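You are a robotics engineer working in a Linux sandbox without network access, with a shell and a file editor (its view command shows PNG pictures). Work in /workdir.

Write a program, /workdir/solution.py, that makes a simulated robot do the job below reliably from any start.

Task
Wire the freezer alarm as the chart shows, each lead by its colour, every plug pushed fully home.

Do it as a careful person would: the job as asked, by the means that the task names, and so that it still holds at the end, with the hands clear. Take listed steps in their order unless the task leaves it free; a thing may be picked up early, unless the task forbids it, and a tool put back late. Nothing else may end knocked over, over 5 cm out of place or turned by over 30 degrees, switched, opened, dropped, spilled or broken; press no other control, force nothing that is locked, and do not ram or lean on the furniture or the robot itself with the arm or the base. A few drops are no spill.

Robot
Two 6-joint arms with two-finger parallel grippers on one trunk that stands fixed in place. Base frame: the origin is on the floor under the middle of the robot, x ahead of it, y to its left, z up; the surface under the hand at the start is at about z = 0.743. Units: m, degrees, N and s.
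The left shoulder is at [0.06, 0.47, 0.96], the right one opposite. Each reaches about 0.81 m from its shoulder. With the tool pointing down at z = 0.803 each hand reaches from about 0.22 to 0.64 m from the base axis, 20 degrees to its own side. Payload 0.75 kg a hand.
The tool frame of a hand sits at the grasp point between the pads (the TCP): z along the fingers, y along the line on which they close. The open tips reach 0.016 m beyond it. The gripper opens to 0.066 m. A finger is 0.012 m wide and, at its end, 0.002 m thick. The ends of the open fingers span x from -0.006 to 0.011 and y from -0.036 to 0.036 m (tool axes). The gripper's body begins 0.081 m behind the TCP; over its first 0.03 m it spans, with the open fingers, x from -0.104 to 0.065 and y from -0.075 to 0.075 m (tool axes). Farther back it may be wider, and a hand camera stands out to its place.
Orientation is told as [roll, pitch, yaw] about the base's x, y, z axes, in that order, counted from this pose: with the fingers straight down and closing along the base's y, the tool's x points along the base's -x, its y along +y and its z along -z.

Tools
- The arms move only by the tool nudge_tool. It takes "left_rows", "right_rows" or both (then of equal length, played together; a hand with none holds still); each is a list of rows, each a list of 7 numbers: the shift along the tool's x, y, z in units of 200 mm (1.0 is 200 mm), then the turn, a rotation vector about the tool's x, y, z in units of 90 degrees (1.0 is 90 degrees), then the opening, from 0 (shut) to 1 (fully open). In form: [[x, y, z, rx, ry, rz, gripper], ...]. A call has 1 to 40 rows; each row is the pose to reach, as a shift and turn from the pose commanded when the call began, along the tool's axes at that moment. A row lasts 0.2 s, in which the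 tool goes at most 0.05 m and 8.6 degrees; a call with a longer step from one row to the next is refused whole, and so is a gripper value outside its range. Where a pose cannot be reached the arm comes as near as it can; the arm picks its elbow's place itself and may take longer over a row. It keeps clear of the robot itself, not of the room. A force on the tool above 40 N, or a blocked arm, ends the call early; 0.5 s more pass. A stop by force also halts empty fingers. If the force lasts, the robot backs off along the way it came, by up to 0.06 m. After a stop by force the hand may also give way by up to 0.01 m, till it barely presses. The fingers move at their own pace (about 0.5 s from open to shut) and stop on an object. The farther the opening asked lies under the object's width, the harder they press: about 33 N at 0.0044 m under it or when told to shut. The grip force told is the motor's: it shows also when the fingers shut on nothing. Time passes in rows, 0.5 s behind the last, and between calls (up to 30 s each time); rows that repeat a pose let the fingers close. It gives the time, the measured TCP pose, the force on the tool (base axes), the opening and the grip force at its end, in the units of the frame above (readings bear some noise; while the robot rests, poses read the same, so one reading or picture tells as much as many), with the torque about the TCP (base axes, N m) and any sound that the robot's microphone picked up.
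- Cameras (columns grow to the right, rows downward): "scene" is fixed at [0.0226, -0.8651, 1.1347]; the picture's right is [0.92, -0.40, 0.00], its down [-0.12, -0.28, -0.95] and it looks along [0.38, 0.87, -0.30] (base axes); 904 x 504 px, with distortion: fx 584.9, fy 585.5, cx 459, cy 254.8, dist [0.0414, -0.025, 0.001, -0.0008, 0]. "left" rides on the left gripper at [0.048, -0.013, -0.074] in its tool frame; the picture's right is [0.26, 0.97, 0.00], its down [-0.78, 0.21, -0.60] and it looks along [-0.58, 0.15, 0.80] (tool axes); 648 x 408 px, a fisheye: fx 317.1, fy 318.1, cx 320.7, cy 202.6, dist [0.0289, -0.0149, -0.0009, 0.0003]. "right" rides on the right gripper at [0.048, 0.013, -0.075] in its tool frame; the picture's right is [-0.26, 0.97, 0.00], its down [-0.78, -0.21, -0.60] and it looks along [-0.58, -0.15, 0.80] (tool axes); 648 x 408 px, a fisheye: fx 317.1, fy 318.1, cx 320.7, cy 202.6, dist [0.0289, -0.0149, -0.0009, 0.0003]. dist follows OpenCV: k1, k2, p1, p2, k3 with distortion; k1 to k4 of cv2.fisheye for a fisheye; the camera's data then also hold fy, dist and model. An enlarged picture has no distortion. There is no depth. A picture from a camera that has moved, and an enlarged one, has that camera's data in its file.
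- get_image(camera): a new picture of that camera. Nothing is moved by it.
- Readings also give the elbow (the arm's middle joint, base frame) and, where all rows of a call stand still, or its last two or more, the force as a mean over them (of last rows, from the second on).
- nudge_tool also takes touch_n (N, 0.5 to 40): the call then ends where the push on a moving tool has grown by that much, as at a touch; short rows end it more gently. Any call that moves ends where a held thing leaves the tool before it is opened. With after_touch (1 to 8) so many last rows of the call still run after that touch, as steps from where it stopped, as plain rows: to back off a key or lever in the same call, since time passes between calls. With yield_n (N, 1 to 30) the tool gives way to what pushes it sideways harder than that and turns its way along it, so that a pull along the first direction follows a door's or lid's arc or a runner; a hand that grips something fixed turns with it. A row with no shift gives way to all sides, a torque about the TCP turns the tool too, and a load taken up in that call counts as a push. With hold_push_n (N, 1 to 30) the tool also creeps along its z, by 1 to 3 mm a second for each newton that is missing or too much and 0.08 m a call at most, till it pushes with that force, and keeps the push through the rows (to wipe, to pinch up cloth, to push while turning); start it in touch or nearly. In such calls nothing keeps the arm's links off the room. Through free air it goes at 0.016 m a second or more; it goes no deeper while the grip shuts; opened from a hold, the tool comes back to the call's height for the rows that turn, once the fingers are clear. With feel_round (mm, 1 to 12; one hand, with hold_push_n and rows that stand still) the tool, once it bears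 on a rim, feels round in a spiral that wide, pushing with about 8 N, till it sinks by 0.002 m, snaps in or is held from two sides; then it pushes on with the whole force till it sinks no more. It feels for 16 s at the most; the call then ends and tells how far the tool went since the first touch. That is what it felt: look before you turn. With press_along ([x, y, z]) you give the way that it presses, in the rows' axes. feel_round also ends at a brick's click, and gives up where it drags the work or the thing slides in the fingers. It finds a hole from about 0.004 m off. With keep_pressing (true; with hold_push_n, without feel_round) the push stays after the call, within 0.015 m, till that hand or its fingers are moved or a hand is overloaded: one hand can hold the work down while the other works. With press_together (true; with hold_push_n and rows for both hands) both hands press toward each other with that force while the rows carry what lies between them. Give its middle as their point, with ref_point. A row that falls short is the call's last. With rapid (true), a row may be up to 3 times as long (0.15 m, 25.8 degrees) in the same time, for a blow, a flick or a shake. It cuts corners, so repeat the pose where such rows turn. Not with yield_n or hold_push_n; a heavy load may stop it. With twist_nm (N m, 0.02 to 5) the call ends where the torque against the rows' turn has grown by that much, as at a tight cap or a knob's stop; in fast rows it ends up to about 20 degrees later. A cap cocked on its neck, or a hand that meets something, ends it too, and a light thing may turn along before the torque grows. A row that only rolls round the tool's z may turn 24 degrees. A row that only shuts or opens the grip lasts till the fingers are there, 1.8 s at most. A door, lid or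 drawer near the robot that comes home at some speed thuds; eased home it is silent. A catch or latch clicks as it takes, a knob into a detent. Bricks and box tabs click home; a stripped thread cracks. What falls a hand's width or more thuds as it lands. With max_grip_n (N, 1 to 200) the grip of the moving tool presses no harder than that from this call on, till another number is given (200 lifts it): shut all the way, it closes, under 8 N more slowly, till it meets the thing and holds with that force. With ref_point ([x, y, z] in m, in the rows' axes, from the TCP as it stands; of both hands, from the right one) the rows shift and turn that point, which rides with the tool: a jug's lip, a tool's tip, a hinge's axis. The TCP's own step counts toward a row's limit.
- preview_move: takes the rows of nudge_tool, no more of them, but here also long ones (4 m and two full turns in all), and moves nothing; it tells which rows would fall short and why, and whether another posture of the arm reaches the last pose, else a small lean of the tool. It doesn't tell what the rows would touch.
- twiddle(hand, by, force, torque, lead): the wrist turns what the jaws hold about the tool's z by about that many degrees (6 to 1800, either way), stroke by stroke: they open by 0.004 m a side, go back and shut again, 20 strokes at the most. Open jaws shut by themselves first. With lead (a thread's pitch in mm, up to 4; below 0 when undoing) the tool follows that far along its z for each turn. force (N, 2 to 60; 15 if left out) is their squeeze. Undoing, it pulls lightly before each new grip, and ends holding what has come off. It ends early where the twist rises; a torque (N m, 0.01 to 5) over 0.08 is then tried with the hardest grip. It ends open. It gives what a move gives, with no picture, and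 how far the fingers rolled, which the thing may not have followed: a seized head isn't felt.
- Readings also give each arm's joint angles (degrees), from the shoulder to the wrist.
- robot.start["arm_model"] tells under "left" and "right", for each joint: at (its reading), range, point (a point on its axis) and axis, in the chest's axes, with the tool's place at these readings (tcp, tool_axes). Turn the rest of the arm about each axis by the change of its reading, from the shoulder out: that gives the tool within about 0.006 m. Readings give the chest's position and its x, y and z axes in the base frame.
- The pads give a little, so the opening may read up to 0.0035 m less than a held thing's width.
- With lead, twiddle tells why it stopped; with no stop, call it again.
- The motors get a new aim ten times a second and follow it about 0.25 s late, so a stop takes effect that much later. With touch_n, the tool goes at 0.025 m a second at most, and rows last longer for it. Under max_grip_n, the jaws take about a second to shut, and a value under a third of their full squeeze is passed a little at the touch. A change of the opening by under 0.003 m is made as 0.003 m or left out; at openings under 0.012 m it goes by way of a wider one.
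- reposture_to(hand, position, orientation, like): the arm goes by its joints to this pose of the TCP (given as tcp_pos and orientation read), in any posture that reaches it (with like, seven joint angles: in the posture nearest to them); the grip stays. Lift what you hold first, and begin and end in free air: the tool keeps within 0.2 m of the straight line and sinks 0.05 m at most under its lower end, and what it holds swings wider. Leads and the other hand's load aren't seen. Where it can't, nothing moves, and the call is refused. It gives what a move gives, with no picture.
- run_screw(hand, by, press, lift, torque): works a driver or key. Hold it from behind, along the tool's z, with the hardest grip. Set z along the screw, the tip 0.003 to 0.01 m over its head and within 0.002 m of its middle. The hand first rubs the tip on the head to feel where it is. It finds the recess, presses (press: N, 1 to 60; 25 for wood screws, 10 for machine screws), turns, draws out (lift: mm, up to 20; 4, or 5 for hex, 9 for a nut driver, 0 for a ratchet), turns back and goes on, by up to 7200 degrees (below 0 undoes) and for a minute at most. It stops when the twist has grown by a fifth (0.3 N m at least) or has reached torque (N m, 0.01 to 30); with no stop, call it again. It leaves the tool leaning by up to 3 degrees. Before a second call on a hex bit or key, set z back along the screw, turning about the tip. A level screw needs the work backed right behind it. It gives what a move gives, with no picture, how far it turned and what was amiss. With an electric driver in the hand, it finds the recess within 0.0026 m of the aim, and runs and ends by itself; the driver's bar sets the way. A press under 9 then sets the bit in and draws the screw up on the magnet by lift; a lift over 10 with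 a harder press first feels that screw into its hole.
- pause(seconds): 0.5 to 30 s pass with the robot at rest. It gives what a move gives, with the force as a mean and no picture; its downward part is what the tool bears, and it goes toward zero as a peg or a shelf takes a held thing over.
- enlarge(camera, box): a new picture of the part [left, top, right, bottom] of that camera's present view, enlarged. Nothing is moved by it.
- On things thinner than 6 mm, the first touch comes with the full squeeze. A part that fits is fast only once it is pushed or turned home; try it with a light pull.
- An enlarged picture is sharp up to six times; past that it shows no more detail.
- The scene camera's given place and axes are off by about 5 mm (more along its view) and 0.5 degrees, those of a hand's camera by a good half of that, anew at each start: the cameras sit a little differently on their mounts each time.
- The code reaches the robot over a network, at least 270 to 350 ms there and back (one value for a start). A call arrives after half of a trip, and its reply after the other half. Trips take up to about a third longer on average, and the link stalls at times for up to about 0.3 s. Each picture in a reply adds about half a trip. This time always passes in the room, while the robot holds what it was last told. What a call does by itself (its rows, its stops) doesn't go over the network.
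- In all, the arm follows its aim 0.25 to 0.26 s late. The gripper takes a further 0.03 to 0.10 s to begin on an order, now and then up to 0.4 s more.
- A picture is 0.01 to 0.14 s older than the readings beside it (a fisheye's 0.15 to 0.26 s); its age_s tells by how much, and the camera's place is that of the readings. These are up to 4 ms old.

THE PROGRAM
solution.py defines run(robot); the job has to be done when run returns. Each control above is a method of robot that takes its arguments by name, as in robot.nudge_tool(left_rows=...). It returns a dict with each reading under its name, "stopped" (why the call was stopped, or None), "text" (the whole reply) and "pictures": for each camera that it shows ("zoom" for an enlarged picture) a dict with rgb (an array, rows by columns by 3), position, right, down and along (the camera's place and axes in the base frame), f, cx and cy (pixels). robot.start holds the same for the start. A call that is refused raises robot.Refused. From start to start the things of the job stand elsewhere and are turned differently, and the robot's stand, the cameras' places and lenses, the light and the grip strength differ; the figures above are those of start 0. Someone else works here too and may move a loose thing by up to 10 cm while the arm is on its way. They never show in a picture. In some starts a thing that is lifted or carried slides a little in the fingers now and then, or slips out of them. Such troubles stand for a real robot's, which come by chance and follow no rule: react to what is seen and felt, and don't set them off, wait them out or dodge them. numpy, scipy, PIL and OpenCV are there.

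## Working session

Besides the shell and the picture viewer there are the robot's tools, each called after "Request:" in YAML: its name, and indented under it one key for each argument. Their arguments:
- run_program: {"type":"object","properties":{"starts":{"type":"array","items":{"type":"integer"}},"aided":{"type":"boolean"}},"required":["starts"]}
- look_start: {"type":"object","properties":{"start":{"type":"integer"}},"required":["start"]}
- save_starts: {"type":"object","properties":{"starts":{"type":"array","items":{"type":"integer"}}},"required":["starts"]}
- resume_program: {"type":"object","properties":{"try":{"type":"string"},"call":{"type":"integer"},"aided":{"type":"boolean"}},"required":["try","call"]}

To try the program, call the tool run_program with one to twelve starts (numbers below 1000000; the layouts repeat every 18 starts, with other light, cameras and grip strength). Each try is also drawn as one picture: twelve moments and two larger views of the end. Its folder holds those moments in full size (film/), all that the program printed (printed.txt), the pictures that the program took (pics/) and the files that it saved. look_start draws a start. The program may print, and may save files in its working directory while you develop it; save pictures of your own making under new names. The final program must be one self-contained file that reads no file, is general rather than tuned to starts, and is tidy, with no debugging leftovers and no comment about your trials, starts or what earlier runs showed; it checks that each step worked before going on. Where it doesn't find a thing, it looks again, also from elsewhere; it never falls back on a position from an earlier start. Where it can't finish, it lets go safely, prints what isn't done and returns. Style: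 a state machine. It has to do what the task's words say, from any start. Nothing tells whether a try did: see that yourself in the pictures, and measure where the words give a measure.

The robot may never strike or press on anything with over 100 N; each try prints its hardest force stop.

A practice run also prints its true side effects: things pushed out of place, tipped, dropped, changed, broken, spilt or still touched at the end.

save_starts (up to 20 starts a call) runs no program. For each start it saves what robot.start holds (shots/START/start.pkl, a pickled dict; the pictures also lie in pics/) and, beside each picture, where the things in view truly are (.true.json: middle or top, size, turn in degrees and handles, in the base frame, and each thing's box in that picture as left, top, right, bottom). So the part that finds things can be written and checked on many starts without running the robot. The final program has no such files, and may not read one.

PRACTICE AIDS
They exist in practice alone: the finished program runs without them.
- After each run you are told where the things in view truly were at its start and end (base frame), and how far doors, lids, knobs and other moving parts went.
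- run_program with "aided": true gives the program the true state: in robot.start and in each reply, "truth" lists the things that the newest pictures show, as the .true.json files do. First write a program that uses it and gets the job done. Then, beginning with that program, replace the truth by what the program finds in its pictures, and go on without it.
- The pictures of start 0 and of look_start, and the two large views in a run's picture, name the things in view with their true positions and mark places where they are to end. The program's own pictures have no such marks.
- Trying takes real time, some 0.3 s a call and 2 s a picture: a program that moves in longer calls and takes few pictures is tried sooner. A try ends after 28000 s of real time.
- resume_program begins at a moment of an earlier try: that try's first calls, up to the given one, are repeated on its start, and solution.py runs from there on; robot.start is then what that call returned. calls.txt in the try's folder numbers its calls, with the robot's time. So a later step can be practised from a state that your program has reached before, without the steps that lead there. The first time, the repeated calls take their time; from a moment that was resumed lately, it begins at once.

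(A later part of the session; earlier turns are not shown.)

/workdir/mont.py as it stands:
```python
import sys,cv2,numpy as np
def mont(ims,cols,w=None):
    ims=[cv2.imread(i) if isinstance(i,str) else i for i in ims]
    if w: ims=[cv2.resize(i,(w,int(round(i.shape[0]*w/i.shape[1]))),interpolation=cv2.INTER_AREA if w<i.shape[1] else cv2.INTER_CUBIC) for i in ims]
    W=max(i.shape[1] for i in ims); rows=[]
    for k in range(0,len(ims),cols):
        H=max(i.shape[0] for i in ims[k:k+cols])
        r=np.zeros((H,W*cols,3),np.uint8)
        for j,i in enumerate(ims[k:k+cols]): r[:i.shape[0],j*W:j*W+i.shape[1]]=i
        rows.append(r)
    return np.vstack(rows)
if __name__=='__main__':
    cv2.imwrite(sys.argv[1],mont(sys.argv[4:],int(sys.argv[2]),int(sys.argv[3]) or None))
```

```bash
                likeness = cv2.matchTemplate(column, text, cv2.TM_CCOEFF_NORMED).max(1)
                rows = np.round((np.arange(len(likeness)) + len(text) / 2) / pitch).astype(int) - 1
                np.maximum.at(scores[index], np.clip(rows, 0, len(colours) - 1), likeness)
        chosen = linear_sum_assignment(-scores)
        note("chart scores", scores[chosen], np.sort(scores, axis=1)[:, -2])  # DEV
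        if np.sort(scores[chosen])[1] < 0.55:
            raise Setback("the chart's words are not legible")
        wiring.update({sockets[index]: colours[row] for index, row in zip(*chosen)})
    return wiring


'''
open('s3_vision.py','w').write(s)

s=open('s4_arm.py').read()
s=s.replace('''    # Spread of the unknowns''','''    FINGER_SEAT = shift(2.5)
    # Spread of the unknowns''')
s=s.replace('''        self.mount = self.nominal_mount
        self.board_guess = np.eye(4)
        self.errors = np.zeros(len(self.UNKNOWNS))
        self.sightings = []
''','''        self.mount = invert(self.FINGER_SEAT) @ self.nominal_mount
        self.expect_board(np.eye(4))

    def expect_board(self, guess):
        self.board_guess = guess
        self.errors = np.zeros(len(self.UNKNOWNS))
        self.sightings = []
        self.trim = np.eye(4)
''')
s=s.replace("        return self.true_pose(self.joints, self.errors)\n","        return self.trim @ self.true_pose(self.joints, self.errors)\n")
s=s.replace('''        tool = self.linkage.pose(joints + self.joint_errors(joints, errors))
''','''        tool = self.linkage.pose(joints + self.joint_errors(joints, errors)) @ self.FINGER_SEAT
''')
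s=s.replace('''        true = self.linkage.solve(self.board @ pose @ invert(from_vector(self.errors[6:12])))
''','''        seat = self.FINGER_SEAT @ from_vector(self.errors[6:12])
        true = self.linkage.solve(self.board @ invert(self.trim) @ pose @ invert(seat))
''')
s=s.replace('''    def look(self, box=None):''','''    def anchor(self, sighting):
        """Trims the arm's pose so that it agrees exactly with this sighting of the labels."""
        seen = sighting.origin @ invert(sighting.pose) @ invert(self.mount)
        self.trim = seen @ invert(self.true_pose(self.joints, self.errors))

    def drop_anchor(self):
        self.trim = np.eye(4)

    def look(self, box=None):''')
s=s.replace('''        picture.mask_fingers(invert(self.mount), self.width)
''','''        for side in (-1, 1):
            picture.hide(apply(self.pose, finger_points(self.width, side)))
''')
open('s4_arm.py','w').write(s)
E
cat > s5_planning.py <<'E'
# ---------------------------------------------------------------------------------------------
# Planning
# ---------------------------------------------------------------------------------------------

GRASP_OPENING = 19.0
VIEW_OPENING = 36.0
HOVER = 60.0
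TRANSIT_Z = 65.0
STAND_OFF = 22.0
HAND_POINTS = np.vstack([HAND_BODY, *(finger_points(GRASP_OPENING, side) for side in (-1, 1))])


@dataclass
class Job:
    """One arm takes one plug, either to its socket or first to a better spot on the table."""
    plug: Plug
    socket: Socket
    arm: Arm
    grip: np.ndarray
    cost: float
    spot: np.ndarray = None


def attitude(yaw=0.0, tilt=0.0, roll=0.0):
    """The tool facing along a heading, with its fingers tilted forward and rolled sideways."""
    return turn("z", yaw) @ turn("x", roll) @ turn("y", -tilt) @ TOOL_DOWN


def view_pose(arm, target, yaw, tilt, distance):
    """The pose from which the hand's camera sees a point clear of the fingers."""
    sight = arm.mount[:3, 3] + distance * unit(np.array([-0.2, 0.1 * arm.side, 1.0]))
    return shift(*target) @ attitude(yaw, tilt) @ shift(*-sight)


def grip_pose(tilt, roll, along):
    """The tool's pose in a lying plug's frame, with the fingertips all but on the table."""
    pose = attitude(0, tilt, roll)
    corners = apply(pose, grid((-TIP_HALF_WIDTH, TIP_HALF_WIDTH), (-7, 7), (0,)))
    depth = (PLUG_RADIUS - 0.5 + corners[:, 2].min()) / -pose[2, 2]
    return shift(along) @ pose @ shift(z=depth - TIP_Z)


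def clearance(arm, pose):
    """How far the hand is from the boxes, the chart and the robot's own platform."""
    def gap(points, box):
        return np.linalg.norm(points - np.clip(points, *box), axis=1).min()

    points = apply(pose, HAND_POINTS)
    return min(gap(apply(arm.board, points), PLATFORM) - 12,
               *(gap(points, box) for box in BOXES.values()))


def strain(arm, *poses):
    """How awkward these poses are for an arm; infinite if one of them cannot be taken."""
    joints = np.array([arm.joints_for(pose) for pose in poses])
    margin = arm.linkage.margins(joints).min()
    room = min(clearance(arm, pose) for pose in poses) if margin > 0 else 0
    if room < 4:
        return np.inf
    return max(0, 15 - margin) + max(0, 10 - room) * 2 + max(0, np.degrees(abs(joints[:, 3]).max()) - 80) / 5


def insertion_roll(arm, socket, held):
    """The cost and angle of the best roll about the pin for pushing a held plug into a socket."""
    def cost(roll):
        home = socket.mouth @ turn("x", roll) @ invert(held)
        return abs(roll) / 3 + strain(arm, home, shift(-socket.depth - STAND_OFF) @ home,
                                      shift(-50, 0, TRANSIT_Z) @ home)

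    return min((cost(roll), roll) for roll in range(-30, 31, 10))


def grips(arm, plug, tilts, rolls, places):
    """The cost and pose of each way to grip a plug that the arm can manage."""
    x, y = plug.clutter[:, 0], abs(plug.clutter[:, 1])
    for tilt, roll in itertools.product(tilts, rolls):
        crowding, along = min((((y < 12) & (x < along + 7) & (x > along - 7 - tilt / 5)).sum()
                               + abs(along - PLUG_MIDDLE), along) for along in places)
        grip = grip_pose(tilt, roll, along)
        cost = strain(arm, plug.pose @ grip, plug.pose @ grip @ shift(z=-HOVER))
        if cost < np.inf:
            yield cost + crowding + abs(roll) * (tilt + 10) / 60, grip


def direct_job(arm, plug, socket):
    """The best way for an arm to take a plug straight to its socket, if there is one."""
    jobs = []
    for tilt in (30, 24, 18, 37):
        pushing, _ = insertion_roll(arm, socket, invert(grip_pose(tilt, 0, PLUG_MIDDLE)))
        if pushing < np.inf:
            rolls = [roll for roll in range(-24, 25, 8) if abs(roll) + tilt < 48]
            jobs += [Job(plug, socket, arm, grip, cost + pushing + abs(tilt - 30) / 2)
                     for cost, grip in grips(arm, plug, [tilt], rolls, (-11, -14, -17, -20))]
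    return min(jobs, key=lambda job: job.cost, default=None)


def free_spots(plug, socket, cords, tether):
    """Places to lay a plug down, the best first; tether is where the lead's other end is fixed."""
    places = grid(np.arange(-270, -95, 20), np.arange(-500, 501, 25), (PLUG_Z,))
    goal = np.array([-120, socket.y, PLUG_Z])
    if tether is not None:
        span = max(np.linalg.norm(plug.middle - tether), np.linalg.norm(goal - tether) + 50)
        places = places[np.linalg.norm(places - tether, axis=1) < span]
    room = KDTree(cords).query(places)[0] if len(cords) else np.inf
    costs = (np.linalg.norm(places - plug.middle, axis=1) + 0.5 * np.linalg.norm(places - goal, axis=1)
             + 12 * np.maximum(0, 32 - room))
    old = heading(plug.pose)
    spots = sorted((cost + 0.8 * abs(yaw - old), index, yaw) for index, cost in enumerate(costs)
                   for yaw in range(-90, 91, 30))
    for _, index, yaw in spots:
        yield shift(*places[index]) @ turn("z", yaw) @ shift(-PLUG_MIDDLE)


def moving_job(arms, plug, socket, cords, tether):
    """The best way to move a plug to a spot from where it can go straight to its socket."""
    usual = grip_pose(30, 0, PLUG_MIDDLE)
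    taker = min(arms, key=lambda arm: insertion_roll(arm, socket, invert(usual))[0])
    ways = [min((Job(plug, socket, arm, grip, cost + 40) for cost, grip in grips(
        arm, plug, (-12, 0, 12, 24, 36), range(-30, 31, 10), (-6, -10, -14, -18, -22, -33))),
        key=lambda job: job.cost, default=None) for arm in arms]
    for job in sorted(filter(None, ways), key=lambda job: job.cost):
        level = invert(held_pose(invert(job.grip)))
        for spot in free_spots(plug, socket, cords, tether):
            if (taker.reaches(shift(15, -25 * taker.side) @ spot @ usual)
                    and strain(job.arm, spot @ level, shift(z=100) @ spot @ level) < 14
                    and strain(taker, spot @ usual, spot @ usual @ shift(z=-HOVER)) < 5):
                job.spot = spot
                return job
    return None


def held_pose(pose):
    """A plug's pose in the tool frame, rolled about its pin to line up with the fingers."""
    up = unit(np.cross(pose[:3, 0], (0, 1, 0)))
    return frame(np.column_stack([pose[:3, 0], np.cross(up, pose[:3, 0]), up]), pose[:3, 3])


def upright(pose):
    """A plug's pose, rolled about its pin so that its y axis is level."""
    return (shift(*pose[:3, 3]) @ turn("z", heading(pose))
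            @ turn("y", -np.degrees(np.arcsin(pose[2, 0]))))


E
sed -i 's/^from scipy.spatial.transform import Rotation/from scipy.spatial import KDTree\nfrom scipy.spatial.transform import Rotation/' s1_geometry.py
cat > s6_wiring.py <<'E'
# ---------------------------------------------------------------------------------------------
# The state machine
# ---------------------------------------------------------------------------------------------

class Wiring:
    """Each state is a method that returns the next state, or raises a Setback.

    survey -> read_chart -> scan -> choose -> grasp -> carry -> align -> push -> release -> scan
                                      |         '-> lay_down -> scan
                                      '-> inspect -> finish
    """

    MOST_SETBACKS = 45
    MOST_TRIES = 10
    MOST_PUSH = 32.0
    MOST_GAP = 0.8
    # Views of the labels for the left arm: y, yaw, tilt and distance.
    LABEL_VIEWS = ((250, 0, 35, 320), (70, -25, 32, 260), (360, 35, 30, 220), (200, -55, 35, 210),
                   (220, 55, 35, 210), (90, 0, 25, 190), (330, -30, 22, 190))
    AIM_OFFSETS = ((0, 0), (0, 0), (0, 1.3), (0, -1.3), (1.3, 0), (-1.3, 0), (0, 2.6), (0, -2.6))

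    def __init__(self, robot):
        self.robot = robot
        self.arms = [Arm(robot, name) for name in ("left", "right")]
        self.scene_gains = white_balance(Picture(robot.start["pictures"]["scene"]))
        self.wiring = {}
        self.home = set()
        self.tries = Counter()
        self.setbacks = Counter()
        self.views, self.plugs = [], {}
        self.job = self.held = self.sighting = None
        self.roll = self.misses = self.searches = 0

    def run(self):
        state = self.survey
        while state is not None:
            note("STATE", state.__name__)  # DEV
            try:
                state = state()
            except (Setback, self.robot.Refused) as trouble:
                print(f"{state.__name__}: {trouble}")
                state = self.after_setback(state)

    def after_setback(self, state):
        self.setbacks[state.__name__] += 1
        if state == self.finish:
            return None
        if sum(self.setbacks.values()) > self.MOST_SETBACKS:
            return self.finish
        if state in (self.survey, self.read_chart):
            return state if self.setbacks[state.__name__] < 6 else self.finish
        return self.recover

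    # ----- Moves that several states share -----

    def rise(self, arm):
        """Lifts the hand to the height at which it can cross the table."""
        x, y, z = arm.pose[:3, 3]
        if z < TRANSIT_Z - 12:
            arm.travel(frame(arm.pose[:3, :3], (min(x, -55), y, TRANSIT_Z)), 20)
        arm.drop_anchor()

    def cross_to(self, arm, pose):
        """Goes up, across and down to a pose."""
        self.rise(arm)
        x, y, z = pose[:3, 3]
        if z < TRANSIT_Z - 12:
            arm.travel(frame(pose[:3, :3], (min(x, -55), y, TRANSIT_Z)))
        arm.travel(pose, 20 if z < TRANSIT_Z else 40)

    def park(self, arm, y=430.0):
        pose = invert(arm.board) @ shift(270, y * arm.side, 1040) @ attitude(0, 15)
        if np.linalg.norm(pose[:3, 3] - arm.pose[:3, 3]) > 25:
            self.cross_to(arm, pose)

    def make_way_for(self, arm):
        for other in self.arms:
            if other is not arm:
                self.park(other)

    def scene(self, pixels=None):
        """A picture from the scene camera, enlarged round these pixels if any are given."""
        if pixels is None:
            data = self.robot.get_image(camera="scene")["pictures"]["scene"]
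        else:
            size = np.array(self.robot.start["pictures"]["scene"]["rgb"].shape[1::-1])
            low = np.clip(pixels.min(0), 0, size - 80)
            box = [int(value) for value in (*low, *np.clip(pixels.max(0), low + 80, size))]
            data = self.robot.enlarge(camera="scene", box=box)["pictures"]["zoom"]
        return Picture(data, self.scene_gains)

    def plug_pose(self):
        return self.job.arm.pose @ self.held

    def pin_tip(self):
        """Where the tip of the held plug's pin is, counted from the socket's mouth."""
        return apply(invert(self.job.socket.mouth) @ self.plug_pose(), (self.job.socket.depth, 0, 0))

    def look_at_plug(self, arm, pose, margin, socket=None):
        points = apply(pose, fill((-42, -9, -7), (6, 9, 7), 50))
        if socket is not None:
            points = np.vstack([points, grid((0,), socket.y + np.array((-25, 25)), (-5, 36))])
        return arm.look_at(points, margin)

    def measure_held(self, picture):
        """Finds how the plug sits in the fingers."""
        arm = self.job.arm
        if arm.width < 4:
            self.held = None
            raise Setback("the fingers hold no plug")
        x, _, z = self.held[:3, 0]
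        square = held_pose(frame(np.outer(unit(np.array([x, 0, z])), (1, 0, 0)),
                                 self.held[:3, 3] * (1, 0, 1)))
        pose = fit_plug(picture, self.job.plug.colour, arm.pose @ square, 7,
                        within((5, 0.7, 3), (0.1, 12, 1.5)), pitches=(-16, -8, 0, 8, 16))
        self.held = held_pose(invert(arm.pose) @ pose)
        note("held: tips at", apply(invert(self.held), (0, 0, TIP_Z)), "tilt", np.degrees(np.arcsin(self.held[2, 0])), "width", arm.width)  # DEV

    def measure_at_socket(self):
        """Finds the held plug and the socket's labels in one picture."""
        arm, socket = self.job.arm, self.job.socket
        picture = self.look_at_plug(arm, self.plug_pose(), 14, socket)
        before = self.pin_tip()  # DEV
        self.measure_held(picture)
        picture.hide(apply(self.plug_pose(), np.vstack(PlugOutline.SOLIDS)))
        self.sighting = fit_labels(picture, socket.y, 4, self.sighting.weights)
        arm.anchor(self.sighting)
        note("TIP", self.pin_tip(), "was", before, "angles", to_vector(upright(self.plug_pose()))[4:])  # DEV

    def firmly_held(self):
        along, _, height = apply(invert(self.held), (0, 0, TIP_Z))
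        return -22 < along < -6 and height < 0.8 and 9 < self.job.arm.width < 13.5

    def gap_at(self, arm, socket):
        """The pose of the plug in a socket, as seen from just behind it."""
        picture = self.look_at_plug(arm, socket.mouth, 30, socket)
        bare = picture.free.copy()
        picture.hide(apply(socket.mouth, np.vstack(PlugOutline.SOLIDS[:2])))
        self.sighting = fit_labels(picture, socket.y, 8)
        arm.anchor(self.sighting)
        picture.pose, picture.free = arm.pose @ arm.mount, bare
        pose = fit_plug(picture, self.wiring[socket], socket.mouth, 8, within((8, 0.3, 0.3), (0.1, 2, 2)))
        note("SEATED", socket, to_vector(invert(socket.mouth) @ pose))  # DEV
        return pose

    # ----- States -----

    def survey(self):
        """Finds the board and teaches each arm where it truly is."""
        attempt = self.setbacks["survey"]
        for arm in self.arms:
            arm.expect_board(np.eye(4))
            arm.opening = VIEW_OPENING
            arm.travel(shift(250, (190 + 70 * (attempt % 3)) * arm.side, 1030) @ attitude(0, 35))
        board = guess_board([self.scene(), *(arm.look() for arm in self.arms)])
        for arm in self.arms:
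            arm.expect_board(board)
        for arm in self.arms:
            self.make_way_for(arm)
            arm.travel(shift(-250, (250 + 40 * attempt) * arm.side, 150) @ attitude())
            ends = apply(arm.pose, grid((-10, 10), (-28, 28), (0, TIP_Z)))
            arm.mount = fit_fingers(arm.look_at(ends, 15), arm.mount, arm.width)
            for y, yaw, tilt, distance in self.LABEL_VIEWS:
                target = np.array([0, y * arm.side, 15])
                pose = view_pose(arm, target, yaw * arm.side, tilt, distance)
                if strain(arm, pose) < np.inf:
                    doubt = (60, 35, 20)[min(len(arm.sightings), 2)]
                    arm.travel(pose, 40)
                    picture = arm.look_at(target + grid((0,), (-130, 130), (-20, 40)), doubt)
                    arm.calibrate(fit_labels(picture, target[1], doubt))
            if len(arm.sightings) < 3:
                raise Setback(f"the {arm.name} hand saw too few labels")
        return self.read_chart

    def read_chart(self):
        attempt = self.setbacks["read_chart"]
        for arm in self.arms:
            self.park(arm, (170, 330, 600)[attempt % 3])
        to_board = invert(self.arms[0].board)
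        whole = Picture(self.robot.start["pictures"]["scene"])
        whole.pose = to_board @ whole.pose
        wide = self.scene(whole.pixels(grid((150, 330), (-300, 300), (50, 300))))
        wide.pose = to_board @ wide.pose
        _, ends = find_bars(wide)
        lefts, rights = ends[::2], ends[1::2]
        rim = np.vstack([2 * lefts - rights, 2.8 * rights - 1.8 * lefts])
        rim += 0.3 * np.tile(lefts - lefts.mean(0), (2, 1))
        rays = np.c_[(rim - wide.centre) / wide.focal, np.ones(len(rim))]
        close = self.scene(whole.pixels(apply(wide.pose, 1000 * rays)))
        close.pose = to_board @ close.pose
        self.wiring = read_wiring(close)
        for colour in LEAD_COLOURS:
            print(f"The {colour} lead joins", " and ".join(map(str, self.sockets_of(colour))))
        return self.scan

    def sockets_of(self, colour):
        return [socket for socket in SOCKETS if self.wiring[socket] == colour]

    def scan(self):
        """Looks over the table for loose plugs, from other places after a fruitless look."""
        self.job = self.held = None
        if len(self.home) == len(SOCKETS):
            return self.inspect
        stations = ((250, 0, 210), (430, 0, 150), (110, -25, 150), (300, 40, 150), (330, -45, 150))
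        y, yaw, z = stations[self.searches]
        if not self.searches:
            self.views = []
        for arm in self.arms:
            self.rise(arm)
        for arm in sorted(self.arms, key=lambda arm: arm.side * arm.pose[1, 3]):
            arm.opening = FULL_OPENING
            if self.searches:
                self.make_way_for(arm)
            for tilt in (0, 22):
                pose = shift(-260, y * arm.side, z) @ attitude(yaw * arm.side, tilt)
                if arm.reaches(pose):
                    arm.travel(pose, 40)
                    picture = arm.look()
                    for socket in self.home:
                        picture.hide(apply(socket.mouth, fill((-42, -9, -9), (0, 9, 9), 50)))
                    self.views.append(TableView(picture))
        self.plugs = {}
        for colour in LEAD_COLOURS:
            wanted, found = len(set(self.sockets_of(colour)) - self.home), []
            seen = [plug for view in self.views if wanted for plug in view.plugs(colour)]
            for plug in sorted(seen, key=lambda plug: -plug.score):
                if all(np.linalg.norm(plug.middle - other.middle) > 40 for other in found):
                    found.append(plug)
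            self.plugs[colour] = sorted(found[:wanted], key=lambda plug: -plug.middle[1])
            if found: note(colour, *[f"({p.middle[0]:.0f},{p.middle[1]:.0f}) {heading(p.pose):.0f}deg s{p.score:.2f};" for p in found])  # DEV
        draw_table(self)  # DEV
        return self.choose

    def pairs(self):
        """Each loose plug that is in sight, with the socket that it is to go into."""
        for colour, plugs in self.plugs.items():
            sockets = [socket for socket in self.sockets_of(colour) if socket not in self.home]
            if len(plugs) == 1 and heading(plugs[0].pose) < 0:
                sockets.reverse()
            yield from zip(plugs, sockets)

    def urgency(self, plug, socket):
        """Low for a lead that is half done or near the board, and for the end that pulls it."""
        others = [other for other in self.plugs[plug.colour] if other is not plug]
        rank = 150 * max(0, self.tries[socket] - 2)
        if self.home.intersection(self.sockets_of(plug.colour)) or self.tries[socket]:
            return rank - 100
        if not others:
            return rank + 400
        slack = (np.linalg.norm(plug.middle - others[0].middle)
                 - np.linalg.norm((-60, socket.y, PLUG_Z) - others[0].middle))
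        return rank - max(plug.middle[0], others[0].middle[0]) + slack / 20

    def plan_move(self, plug, socket):
        cords = np.vstack([view.cords(plug.colour) for view in self.views])
        fixed = self.home.intersection(self.sockets_of(plug.colour))
        tether = apply(fixed.pop().mouth, (-40, 0, 0)) if fixed else None
        return moving_job(self.arms, plug, socket, cords, tether)

    def choose(self):
        """Picks the next plug, and the arm and grip for it."""
        for plug, socket in sorted(self.pairs(), key=lambda pair: self.urgency(*pair)):
            if self.tries[socket] >= self.MOST_TRIES:
                continue
            jobs = list(filter(None, (direct_job(arm, plug, socket) for arm in self.arms)))
            for job in jobs:
                job.cost += 60 * (self.tries[socket] % 3 == 2)
            if all(job.cost > 40 for job in jobs):
                jobs += filter(None, [self.plan_move(plug, socket)])
            if jobs:
                self.job = min(jobs, key=lambda job: job.cost)
                self.tries[socket] += 1
                self.searches = 0
                note_job(self.job)  # DEV
                return self.grasp
        self.searches += 1
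        return self.scan if self.searches < 5 else self.finish

    def grasp(self):
        """Closes in on the plug by sight, grips it and lifts it off the table."""
        arm, plug, grip = self.job.arm, self.job.plug, self.job.grip
        self.make_way_for(arm)
        arm.opening = GRASP_OPENING + 5
        self.cross_to(arm, plug.pose @ grip @ shift(z=-HOVER))
        lying = within((15, 15, 8), (0.1, 5, 15))
        plug.pose = upright(fit_plug(self.look_at_plug(arm, plug.pose, 50), plug.colour, plug.pose,
                                     25, lying, yaws=(-14, -7, 0, 7, 14)))
        if strain(arm, plug.pose @ grip) == np.inf:
            raise Setback(f"the {plug.colour} plug lies too awkwardly for this grip")
        arm.travel(plug.pose @ grip @ shift(z=-22), 12)
        plug.pose = upright(fit_plug(self.look_at_plug(arm, plug.pose, 25), plug.colour, plug.pose,
                                     6, lying))
        arm.opening = GRASP_OPENING
        for back in (13, 6, 0):
            arm.steer(plug.pose @ grip @ shift(z=-back))
            note("  descend", back, to_vector(invert(plug.pose @ grip @ shift(z=-back)) @ arm.pose), "plug z", plug.middle[2] - PLUG_Z)  # DEV
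        arm.grip(0)
        self.held = held_pose(invert(grip))
        arm.travel(arm.pose @ shift(z=-30), 8)
        self.measure_held(self.look_at_plug(arm, self.plug_pose(), 25))
        if self.job.spot is not None:
            return self.lay_down
        if not self.firmly_held():
            raise Setback(f"the {plug.colour} plug sits badly in the fingers")
        return self.carry

    def lay_down(self):
        """Lays the held plug on its spot on the table."""
        arm = self.job.arm
        pose = self.job.spot @ invert(held_pose(invert(self.job.grip)))
        if np.linalg.norm(pose[:2, 3] - arm.pose[:2, 3]) > 30:
            self.cross_to(arm, shift(z=15) @ pose)
        arm.travel(shift(z=3) @ pose, 6)
        arm.grip(GRASP_OPENING + 3)
        self.held = None
        arm.travel(arm.pose @ shift(z=-35), 10)
        return self.scan

    def carry(self):
        """Brings the plug in front of its socket, taking a bearing on the labels on the way."""
        arm, socket = self.job.arm, self.job.socket
        cost, self.roll = insertion_roll(arm, socket, self.held)
        if cost == np.inf:
            raise Setback("the plug cannot reach its socket as it is held")
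        before = shift(-socket.depth - STAND_OFF) @ socket.mouth @ turn("x", self.roll) @ invert(self.held)
        self.cross_to(arm, shift(-10, 0, TRANSIT_Z) @ before)
        picture = arm.look_at(grid((0,), socket.y + np.array((-70, 70)), (-10, 45)), 15)
        picture.hide(apply(self.plug_pose(), np.vstack(PlugOutline.SOLIDS)))
        self.sighting = fit_labels(picture, socket.y, 10)
        arm.calibrate(self.sighting)
        arm.anchor(self.sighting)
        arm.travel(before, 12)
        self.measure_at_socket()
        self.misses = 0
        return self.align

    def align(self):
        """Steers the pin onto the socket's axis and into its mouth."""
        arm, socket = self.job.arm, self.job.socket
        aim = np.array(self.AIM_OFFSETS[self.misses])
        for x, gain in ((-15, 1), (-12, 0.7), (-9, 0.6), (-6.5, 0.5), (-4, 0.5), (-1.5, 0.4)):
            across = self.pin_tip()[1:]
            goal = (socket.mouth @ shift(x - socket.depth, *across + gain * (aim - across))
                    @ turn("x", self.roll) @ invert(self.held))
            arm.steer(goal, apply(self.held, (socket.depth, 0, 0)))
            note("  step", x, self.pin_tip())  # DEV
            if x == -9:
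                self.measure_at_socket()
                if not self.firmly_held():
                    raise Setback("the plug has slid in the fingers")
        arm.slide(5 * arm.board[:3, 0])
        self.measure_at_socket()
        return self.push

    def push(self):
        """Pushes straight on, a little harder whenever the plug stalls, until it is at its stop."""
        arm, socket = self.job.arm, self.job.socket
        depth = self.pin_tip()[0]
        mouth, lag = shift(-depth) @ arm.pose, arm.sliding_lag()
        force, stalls, snapped = 2.0, 0, False
        while force <= self.MOST_PUSH and arm.force < 34:
            arm.press(shift(depth + 1) @ mouth, lag, self.held[:3, 3], force)
            advance = self.pin_tip()[0] - depth
            depth += advance
            snapped |= "snap" in arm.heard
            stalls = stalls + 1 if advance < 0.35 else 0
            note("  push", force, self.pin_tip(), "F", arm.force, "w", arm.width, arm.heard)  # DEV
            if stalls >= 2 and (snapped or depth > socket.depth + 3):
                break
            if depth < 2.2 and force >= 6:
                return self.back_off
            force += 2.0 * (advance < 1.5)
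        return self.release

    def back_off(self):
        """Draws back from a missed socket, to try again a little aside."""
        arm = self.job.arm
        arm.relax()
        arm.travel(shift(-STAND_OFF) @ arm.pose, 6)
        self.misses += 1
        if self.misses == len(self.AIM_OFFSETS):
            raise Setback(f"the pin does not find {self.job.socket}")
        self.measure_at_socket()
        return self.align

    def release(self):
        """Lets go of the plug and checks that no gap is left behind it."""
        arm, socket = self.job.arm, self.job.socket
        arm.relax()
        arm.grip(GRASP_OPENING + 9)
        self.held = None
        arm.travel(arm.pose @ shift(z=-20), 8)
        pose = self.gap_at(arm, socket)
        if -pose[0, 3] > self.MOST_GAP:
            self.job.plug.pose = pose
            return self.regrip
        self.home.add(socket)
        return self.scan

    def regrip(self):
        """Takes hold again of a plug that stands proud of its socket."""
        arm, socket = self.job.arm, self.job.socket
        self.tries[socket] += 1
        if self.tries[socket] > self.MOST_TRIES:
            raise Setback(f"the plug in {socket} does not go home")
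        self.held = invert(grip_pose(30, 0, PLUG_MIDDLE - 2) @ shift(z=2))
        _, self.roll = insertion_roll(arm, socket, self.held)
        goal = upright(self.job.plug.pose) @ turn("x", self.roll) @ invert(self.held)
        for back in (14, 7, 2, 0):
            arm.steer(goal @ shift(z=-back))
        arm.grip(0)
        self.measure_at_socket()
        self.misses = 0
        return self.push

    def inspect(self):
        """Checks that every plug is still home now that all are in."""
        held = invert(grip_pose(30, 0, PLUG_MIDDLE) @ shift(z=-25))
        for socket in SOCKETS:
            (_, roll), arm = min(((insertion_roll(arm, socket, held), arm) for arm in self.arms),
                                 key=lambda option: option[0])
            self.make_way_for(arm)
            arm.opening = VIEW_OPENING
            self.cross_to(arm, socket.mouth @ turn("x", roll) @ invert(held))
            self.home.remove(socket)
            pose = self.gap_at(arm, socket)
            if -pose[0, 3] > self.MOST_GAP:
                self.job = Job(Plug(self.wiring[socket], pose, 1, np.zeros((0, 3))), socket, arm, None, 0)
                return self.regrip
            self.home.add(socket)
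        return self.finish

    def recover(self):
        """Puts down whatever is held and clears the table for a new look."""
        if self.held is not None and self.job.spot is None:
            x, y, _ = apply(self.plug_pose(), (PLUG_MIDDLE, 0, 0))
            self.job.spot = (shift(min(x, -110), y, PLUG_Z) @ turn("z", heading(self.plug_pose()))
                             @ shift(-PLUG_MIDDLE))
            return self.lay_down
        for arm in self.arms:
            if arm.opening < GRASP_OPENING:
                arm.grip(GRASP_OPENING + 3)
            self.rise(arm)
        return self.scan

    def finish(self):
        """Takes both hands clear and tells what is left undone."""
        undone = [str(socket) for socket in SOCKETS if socket not in self.home]
        print(f"Not done: no plug is home in {', '.join(undone)}." if undone else "All plugs are home.")
        for arm in self.arms:
            arm.grip(VIEW_OPENING)
            self.park(arm)


def run(robot):
    Wiring(robot).run()
E
python3 - <<'E'
s=open('s4_arm.py').read()
s=s.replace('''    def press(self''','''    def sliding_lag(self):
        """How far the joints trail their command while the tool slides along the board's x."""
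        rates = np.linalg.solve(self.linkage.jacobian(self.joints), np.r_[self.board[:3, 0], 0, 0, 0])
        return self.resting_lag + np.clip(3 * rates, -self.DEAD_BAND, self.DEAD_BAND)

    def press(self''')
s=s.replace("""        self.play(self.glide(joints + self.resting_lag + friction, step))
""","""        note_path(self, self.glide(joints, step))  # DEV
        self.play(self.glide(joints + self.resting_lag + friction, step))
""")
open('s4_arm.py','w').write(s)
s=open('hook.py').read()
s=s.replace("class _Spy:",'''def note_job(j):
    g = j.grip
    note('JOB', j.plug.colour, j.plug.middle[:2], heading(j.plug.pose), '->', j.socket, j.arm.name, 'tilt', np.degrees(np.arcsin(g[0, 2])), 'roll', np.degrees(np.arcsin(g[2, 1])), 'along', apply(g, (0, 0, 13))[0], 'cost', float(j.cost), '' if j.spot is None else f'SPOT {j.spot[:2, 3]} {heading(j.spot):.0f}')
def note_path(arm, poses):
    if not arm.sightings: return
    c = min(clearance(arm, arm.true_pose(arm.linkage.solve(p), arm.errors)) for p in poses)
    if c < 4: note('  TIGHT PATH', c)
def draw_table(w):
    ims = []
    for v in w.views[-4:]:
        im = np.ascontiguousarray(np.clip(v.shown, 0, 255).astype(np.uint8)[..., ::-1])
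        for ps in w.plugs.values():
            for p in ps:
                cv2.polylines(im, [np.int32(apply(p.pose, [(-32, -11, 0), (2, -11, 0), (20, 0, 0), (2, 11, 0), (-32, 11, 0)])[:, :2] - v.CORNER)], False, (255, 255, 255), 1)
        ims.append(np.ascontiguousarray(im.swapaxes(0, 1)[::-1, ::-1]))
    save_image('table', np.vstack(ims))
    W = np.array([(i.max(2) > 0) / (50 + np.linalg.norm(v.CELLS[..., :2] - v.eye[:2], axis=2).T[::-1, ::-1]) for i, v in zip(ims, w.views[-4:])])
    W = np.array([cv2.erode(x, np.ones((7, 7))) for x in W]).argmax(0)
    save_image('map', np.take_along_axis(np.array(ims), W[None, ..., None], 0)[0])
class _Spy:''')
open('hook.py','w').write(s)
E
cat > x1.py <<'E'
Wiring.grasp=lambda self: None
E
python3 build.py x1.py; python3 -c "import sol"
```

```text
(no output)
```

Request:
run_program:
  starts: [0]
  aided: true

```text
start 0: the program ran to its end; ended at 122 s after 67 calls; force stops 0; side effects: none; picture: runs/014_start0/film.png
truly, at the start (base frame, m): green lead middle [0.351, -0.156, 0.746]; green plug middle [0.368, 0.098, 0.749], turned -4.0 degrees; green plug middle [0.334, -0.409, 0.749], turned 176.0 degrees; yellow lead middle [0.437, 0.157, 0.746]; yellow plug middle [0.468, 0.369, 0.749], turned -8.0 degrees; yellow plug middle [0.406, -0.055, 0.749], turned 172.0 degrees; purple lead middle [0.46, -0.188, 0.746]; purple plug middle [0.478, 0.065, 0.749], turned -4.0 degrees; purple plug middle [0.444, -0.441, 0.749], turned 176.0 degrees; orange lead middle [0.351, 0.079, 0.746]; orange plug middle [0.426, 0.373, 0.749], turned -14.0 degrees; orange plug middle [0.276, -0.216, 0.749], turned 166.0 degrees; red lead middle [0.463, -0.021, 0.746]; red plug middle [0.522, 0.224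, 0.749], turned -14.0 degrees; red plug middle [0.403, -0.266, 0.749], turned 166.0 degrees
truly, at the end (base frame, m): green lead middle [0.351, -0.156, 0.746]; green plug middle [0.368, 0.098, 0.749], turned -4.0 degrees; green plug middle [0.334, -0.409, 0.749], turned 176.0 degrees; yellow lead middle [0.437, 0.157, 0.746]; yellow plug middle [0.468, 0.369, 0.749], turned -8.0 degrees; yellow plug middle [0.406, -0.055, 0.749], turned 172.0 degrees; purple lead middle [0.46, -0.188, 0.746]; purple plug middle [0.478, 0.065, 0.749], turned -4.0 degrees; purple plug middle [0.444, -0.441, 0.749], turned 176.0 degrees; orange lead middle [0.351, 0.079, 0.746]; orange plug middle [0.426, 0.373, 0.749], turned -14.0 degrees; orange plug middle [0.276, -0.216, 0.749], turned 166.0 degrees; red lead middle [0.463, -0.021, 0.746]; red plug middle [0.522, 0.224, 0.749], turned -14.0 degrees; red plug middle [0.403, -0.266, 0.749], turned 166.0 degrees
.21 -0.01 -0.07 -0.01]
#39 calibration right [539.68 -23.58 789.5 ] -6.96 [ 0.19  0.13 -0.04 -0.08 -0.12 -0.05] [-0.   -0.15  0.06 -1.26  1.3  -2.68] worst 0.44
#41 labels -330 support 0.94 moved [-0.3  -0.12 -0.27 -0.09  0.27 -0.09]
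#41 calibration right [539.54 -23.65 789.67] -6.99 [ 0.05  0.15 -0.22 -0.07 -0.15 -0.05] [-0.   -0.23  0.08 -1.25  1.3  -2.68] worst 0.47
#41 STATE read_chart
#44 bars (np.float64(0.04726386405266737), ['green', 'yellow', 'purple', 'orange', 'red'])
#45 bars (np.float64(0.046112368915581146), ['green', 'yellow', 'purple', 'orange', 'red'])
[ WARN:0@78.520] global loadsave.cpp:1063 imwrite_ Unsupported depth image for selected encoder is fallbacked to CV_8U.
#45 chart scores [0.84 0.8  0.7  0.8  0.76] [0.63 0.66 0.52 0.45 0.54]
#45 chart scores [0.91 0.51 0.49 0.87 0.67] [0.91 0.51 0.42 0.87 0.58]
read_chart: the chart's words are not legible
#45 STATE read_chart
#48 bars (np.float64(0.04729382282599933), ['green', 'yellow', 'purple', 'orange', 'red'])
#49 bars (np.float64(0.04629312544875369), ['green', 'yellow', 'purple', 'orange', 'red'])
#49 chart scores [0.85 0.8  0.69 0.8  0.76] [0.63 0.66 0.51 0.45 0.54]
#49 chart scores [0.9  0.52 0.5  0.87 0.68] [0.53 0.52 0.42 0.57 0.58]
read_chart: the chart's words are not legible
#49 STATE read_chart
#52 bars (0.12, None)
read_chart: the chart's coloured bars are not all in sight
#52 STATE read_chart
#55 bars (np.float64(0.04720285067515959), ['green', 'yellow', 'purple', 'orange', 'red'])
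#56 bars (np.float64(0.04759066297957912), ['green', 'yellow', 'purple', 'orange', 'red'])
#56 chart scores [0.84 0.79 0.72 0.82 0.76] [0.63 0.65 0.51 0.45 0.54]
#56 chart scores [0.91 0.53 0.51 0.85 0.71] [0.83 0.52 0.43 0.85 0.58]
read_chart: the chart's words are not legible
#56 STATE read_chart
#59 bars (np.float64(0.04716611148978453), ['green', 'yellow', 'purple', 'orange', 'red'])
#60 bars (np.float64(0.046239500836273005), ['green', 'yellow', 'purple', 'orange', 'red'])
#60 chart scores [0.84 0.8  0.7  0.8  0.76] [0.63 0.66 0.52 0.45 0.54]
#60 chart scores [0.91 0.51 0.5  0.86 0.65] [0.55 0.51 0.42 0.57 0.58]
read_chart: the chart's words are not legible
#60 STATE read_chart
#63 bars (0.12, None)
read_chart: the chart's coloured bars are not all in sight
#63 STATE finish
Not done: no plug is home in the LAMP box, the WHITE FREEZER box, the alarm's A, the alarm's B, the alarm's BELL, the alarm's LAMP, the alarm's DC IN, the BLACK FREEZER box, the BELL box, the BATTERY box.
real 110 cpu 10
```

```bash
cd /workdir; head -40 runs/014_start0/printed.txt | cut -c1-200; python3 mont.py tmp/a.png 3 620 runs/014_start0/pics/*04[45]_zoom.png runs/014_start0/fit_0045_chart.jpg $(ls runs/014_start0/fit*_L.jpg | sed -n '1p;4p;8p'); ls runs/014_start0/pics | grep png | tr '\n' ' '
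```

```text
#0 STATE survey
#5 board guess [540. -20. 788.] -8 5.72
#8 fingers 0.99 [ 6.11  0.8  -6.23 -0.23 -0.07 -0.22]
#10 labels 250 support 0.95 moved [-16.99   0.64  -8.16  -1.77   2.54   1.21]
#10 calibration left [536.26 -15.94 793.3 ] -8.65 [ 0.05 -0.01  0.08 -0.03 -0.06  0.01] [ 0.   -0.11 -0.19  2.68 -0.88  0.69] worst 0.22
#12 labels 70 support 0.94 moved [10.21 -0.69  4.33 -0.67 -0.86  0.02]
#12 calibration left [549.82  -5.53 789.02] -5.47 [ 0.91 -0.9  -0.32 -0.07  0.01 -0.06] [-0.02  0.14  0.04  4.88 -0.14 -3.61] worst 0.33
#14 labels 360 support 0.89 moved [ 0.99  1.46 -2.73 -0.72  0.77 -0.54]
#14 calibration left [547.64   1.86 788.74] -5.29 [ 1.42  0.74 -0.32  0.35 -0.21 -0.07] [-0.02 -0.76  0.44  5.53  0.25 -4.36] worst 1.10
#16 labels 200 support 0.86 moved [-6.19 -2.23 -3.27  0.27  1.09 -0.38]
#16 calibration left [548.34  -3.16 786.97] -5.44 [ 1.74  1.29  0.12 -0.11 -0.2  -0.06] [-0.02 -0.17 -1.01  4.51 -0.16 -3.5 ] worst 2.01
#19 labels 220 support 0.90 moved [ 1.32 -1.04  1.86  0.14 -0.21  0.08]
#19 calibration left [549.42  -3.85 786.64] -5.28 [ 1.27  1.26  0.09 -0.22 -0.22 -0.06] [-0.02 -0.02 -0.75  4.4  -0.12 -3.55] worst 2.27
#21 labels 90 support 0.92 moved [-0.69  0.    0.02  0.06  0.12  0.03]
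#21 calibration left [549.04  -3.85 787.57] -5.33 [ 0.75  1.22 -0.4  -0.19 -0.25 -0.06] [-0.02 -0.12 -0.65  4.39 -0.14 -3.5 ] worst 2.34
#23 labels 330 support 0.64 moved [ 2.    0.07 -3.64  0.67  1.19  0.5 ]
#23 calibration left [546.63  -5.14 787.76] -5.63 [ 2.25  0.51  0.34  0.04 -0.44 -0.06] [-0.02 -0.38 -0.73  4.14  0.13 -3.07] worst 4.47
#26 fingers 1.00 [ 0.17 -3.39 -4.28 -0.12 -0.02  0.09]
#28 labels -250 support 0.98 moved [-1.11  5.79 -4.36  2.98  1.01 -0.93]
#28 calibration right [543.8  -27.68 786.07] -7.93 [-0.01  0.02 -0.04  0.03 -0.02 -0.02] [ 0.    0.2   0.19 -1.7   1.18 -1.24] worst 0.08
#30 labels -70 support 0.95 moved [-3.87 -0.14 -2.98 -0.17  0.45 -0.13]
#30 calibration right [540.36 -23.65 789.73] -6.99 [-0.05 -0.21  0.06  0.03  0.   -0.05] [-0.   -0.06  0.01 -1.35  1.2  -2.6 ] worst 0.19
#32 labels -360 support 0.97 moved [-0.17 -0.14 -0.31  0.    0.21 -0.06]
#32 calibration right [540.09 -23.84 790.21] -6.97 [-0.06 -0.09 -0.04 -0.01 -0.03 -0.05] [-0.   -0.14 -0.1  -1.37  1.23 -2.63] worst 0.36
#34 labels -200 support 0.96 moved [ 0.37 -0.36 -0.21 -0.18 -0.17 -0.02]
#34 calibration right [539.54 -23.59 790.06] -6.91 [ 0.02  0.14 -0.14 -0.08 -0.09 -0.05] [-0.   -0.12 -0.07 -1.27  1.29 -2.71] worst 0.37
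#37 labels -220 support 0.95 moved [ 0.38  0.12  0.34  0.09 -0.1  -0.03]
#37 calibration right [539.7  -23.65 789.71] -6.96 [-0.02  0.13 -0.21 -0.06 -0.14 -0.05] [-0.   -0.11  0.05 -1.27  1.28 -2.68] worst 0.42
#39 labels -90 support 0.97 moved [ 0.19  0.16  0.21 -0.01 -0.07 -0.01]
#39 calibration right [539.68 -23.58 789.5 ] -6.96 [ 0.19  0.13 -0.04 -0.08 -0.12 -0.05] [-0.   -0.15  0.06 -1.26  1.3  -2.68] worst 0.44
#41 labels -330 support 0.94 moved [-0.3  -0.12 -0.27 -0.09  0.27 -0.09]
#41 calibration right [539.54 -23.65 789.67] -6.99 [ 0.05  0.15 -0.22 -0.07 -0.15 -0.05] [-0.   -0.23  0.08 -1.25  1.3  -2.68] worst 0.47
#41 STATE read_chart
#44 bars (np.float64(0.04726386405266737), ['green', 'yellow', 'purple', 'orange', 'red'])
#45 bars (np.float64(0.046112368915581146), ['green', 'yellow', 'purple', 'orange', 'red'])
[ WARN:0@78.520] global loadsave.cpp:1063 imwrite_ Unsupported depth image for selected encoder is fallbacked to CV_8U.
#45 chart scores [0.84 0.8  0.7  0.8  0.76] [0.63 0.66 0.52 0.45 0.54]
#45 chart scores [0.91 0.51 0.49 0.87 0.67] [0.91 0.51 0.42 0.87 0.58]
read_chart: the chart's words are not legible
#45 STATE read_chart
000_left.png 000_right.png 000_scene.png 003_scene.png 004_left.png 005_right.png 009_zoom.png 011_zoom.png 014_zoom.png 016_zoom.png 019_zoom.png 023_zoom.png 026_zoom.png 028_zoom.png 032_zoom.png 035_zoom.png 037_zoom.png 040_zoom.png 042_zoom.png 047_zoom.png 049_zoom.png 052_zoom.png 056_zoom.png 057_zoom.png 061_zoom.png 062_zoom.png 066_zoom.png 070_zoom.png 071_zoom.png 075_zoom.png 076_zoom.png 080_zoom.png [ WARN:0@0.006] global loadsave.cpp:275 findDecoder imread_('runs/014_start0/pics/*04[45]_zoom.png'): can't open/read file: check file path/integrity
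Traceback (most recent call last):
  File "/workdir/mont.py", line 13, in <module>
    cv2.imwrite(sys.argv[1],mont(sys.argv[4:],int(sys.argv[2]),int(sys.argv[3]) or None))
                            ~~~~^^^^^^^^^^^^^^^^^^^^^^^^^^^^^^^^^^^^^^^^^^^^^^^^^^^^^^^^
  File "/workdir/mont.py", line 4, in mont
    if w: ims=[cv2.resize(i,(w,int(round(i.shape[0]*w/i.shape[1]))),interpolation=cv2.INTER_AREA if w<i.shape[1] else cv2.INTER_CUBIC) for i in ims]
                                         ^^^^^^^
AttributeError: 'NoneType' object has no attribute 'shape'
```

View /workdir/tmp/a.png

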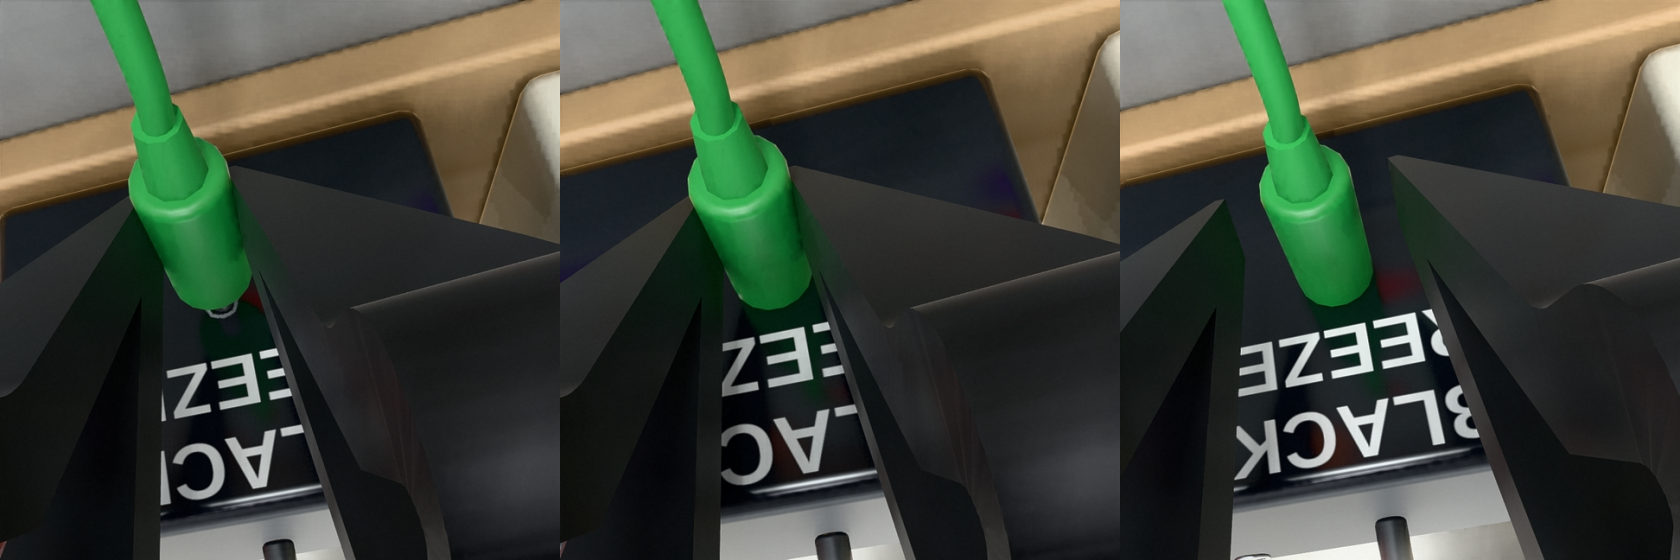

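```bash
cd /workdir; R=runs/014_start0; python3 mont.py tmp/a.png 3 620 $R/fit_00{10,14,16,19,23}_L.jpg $R/fit_0008_F.jpg $R/pics/05[67]_zoom.png $R/fit_0045_chart.jpg
```

```text
(no output)
```

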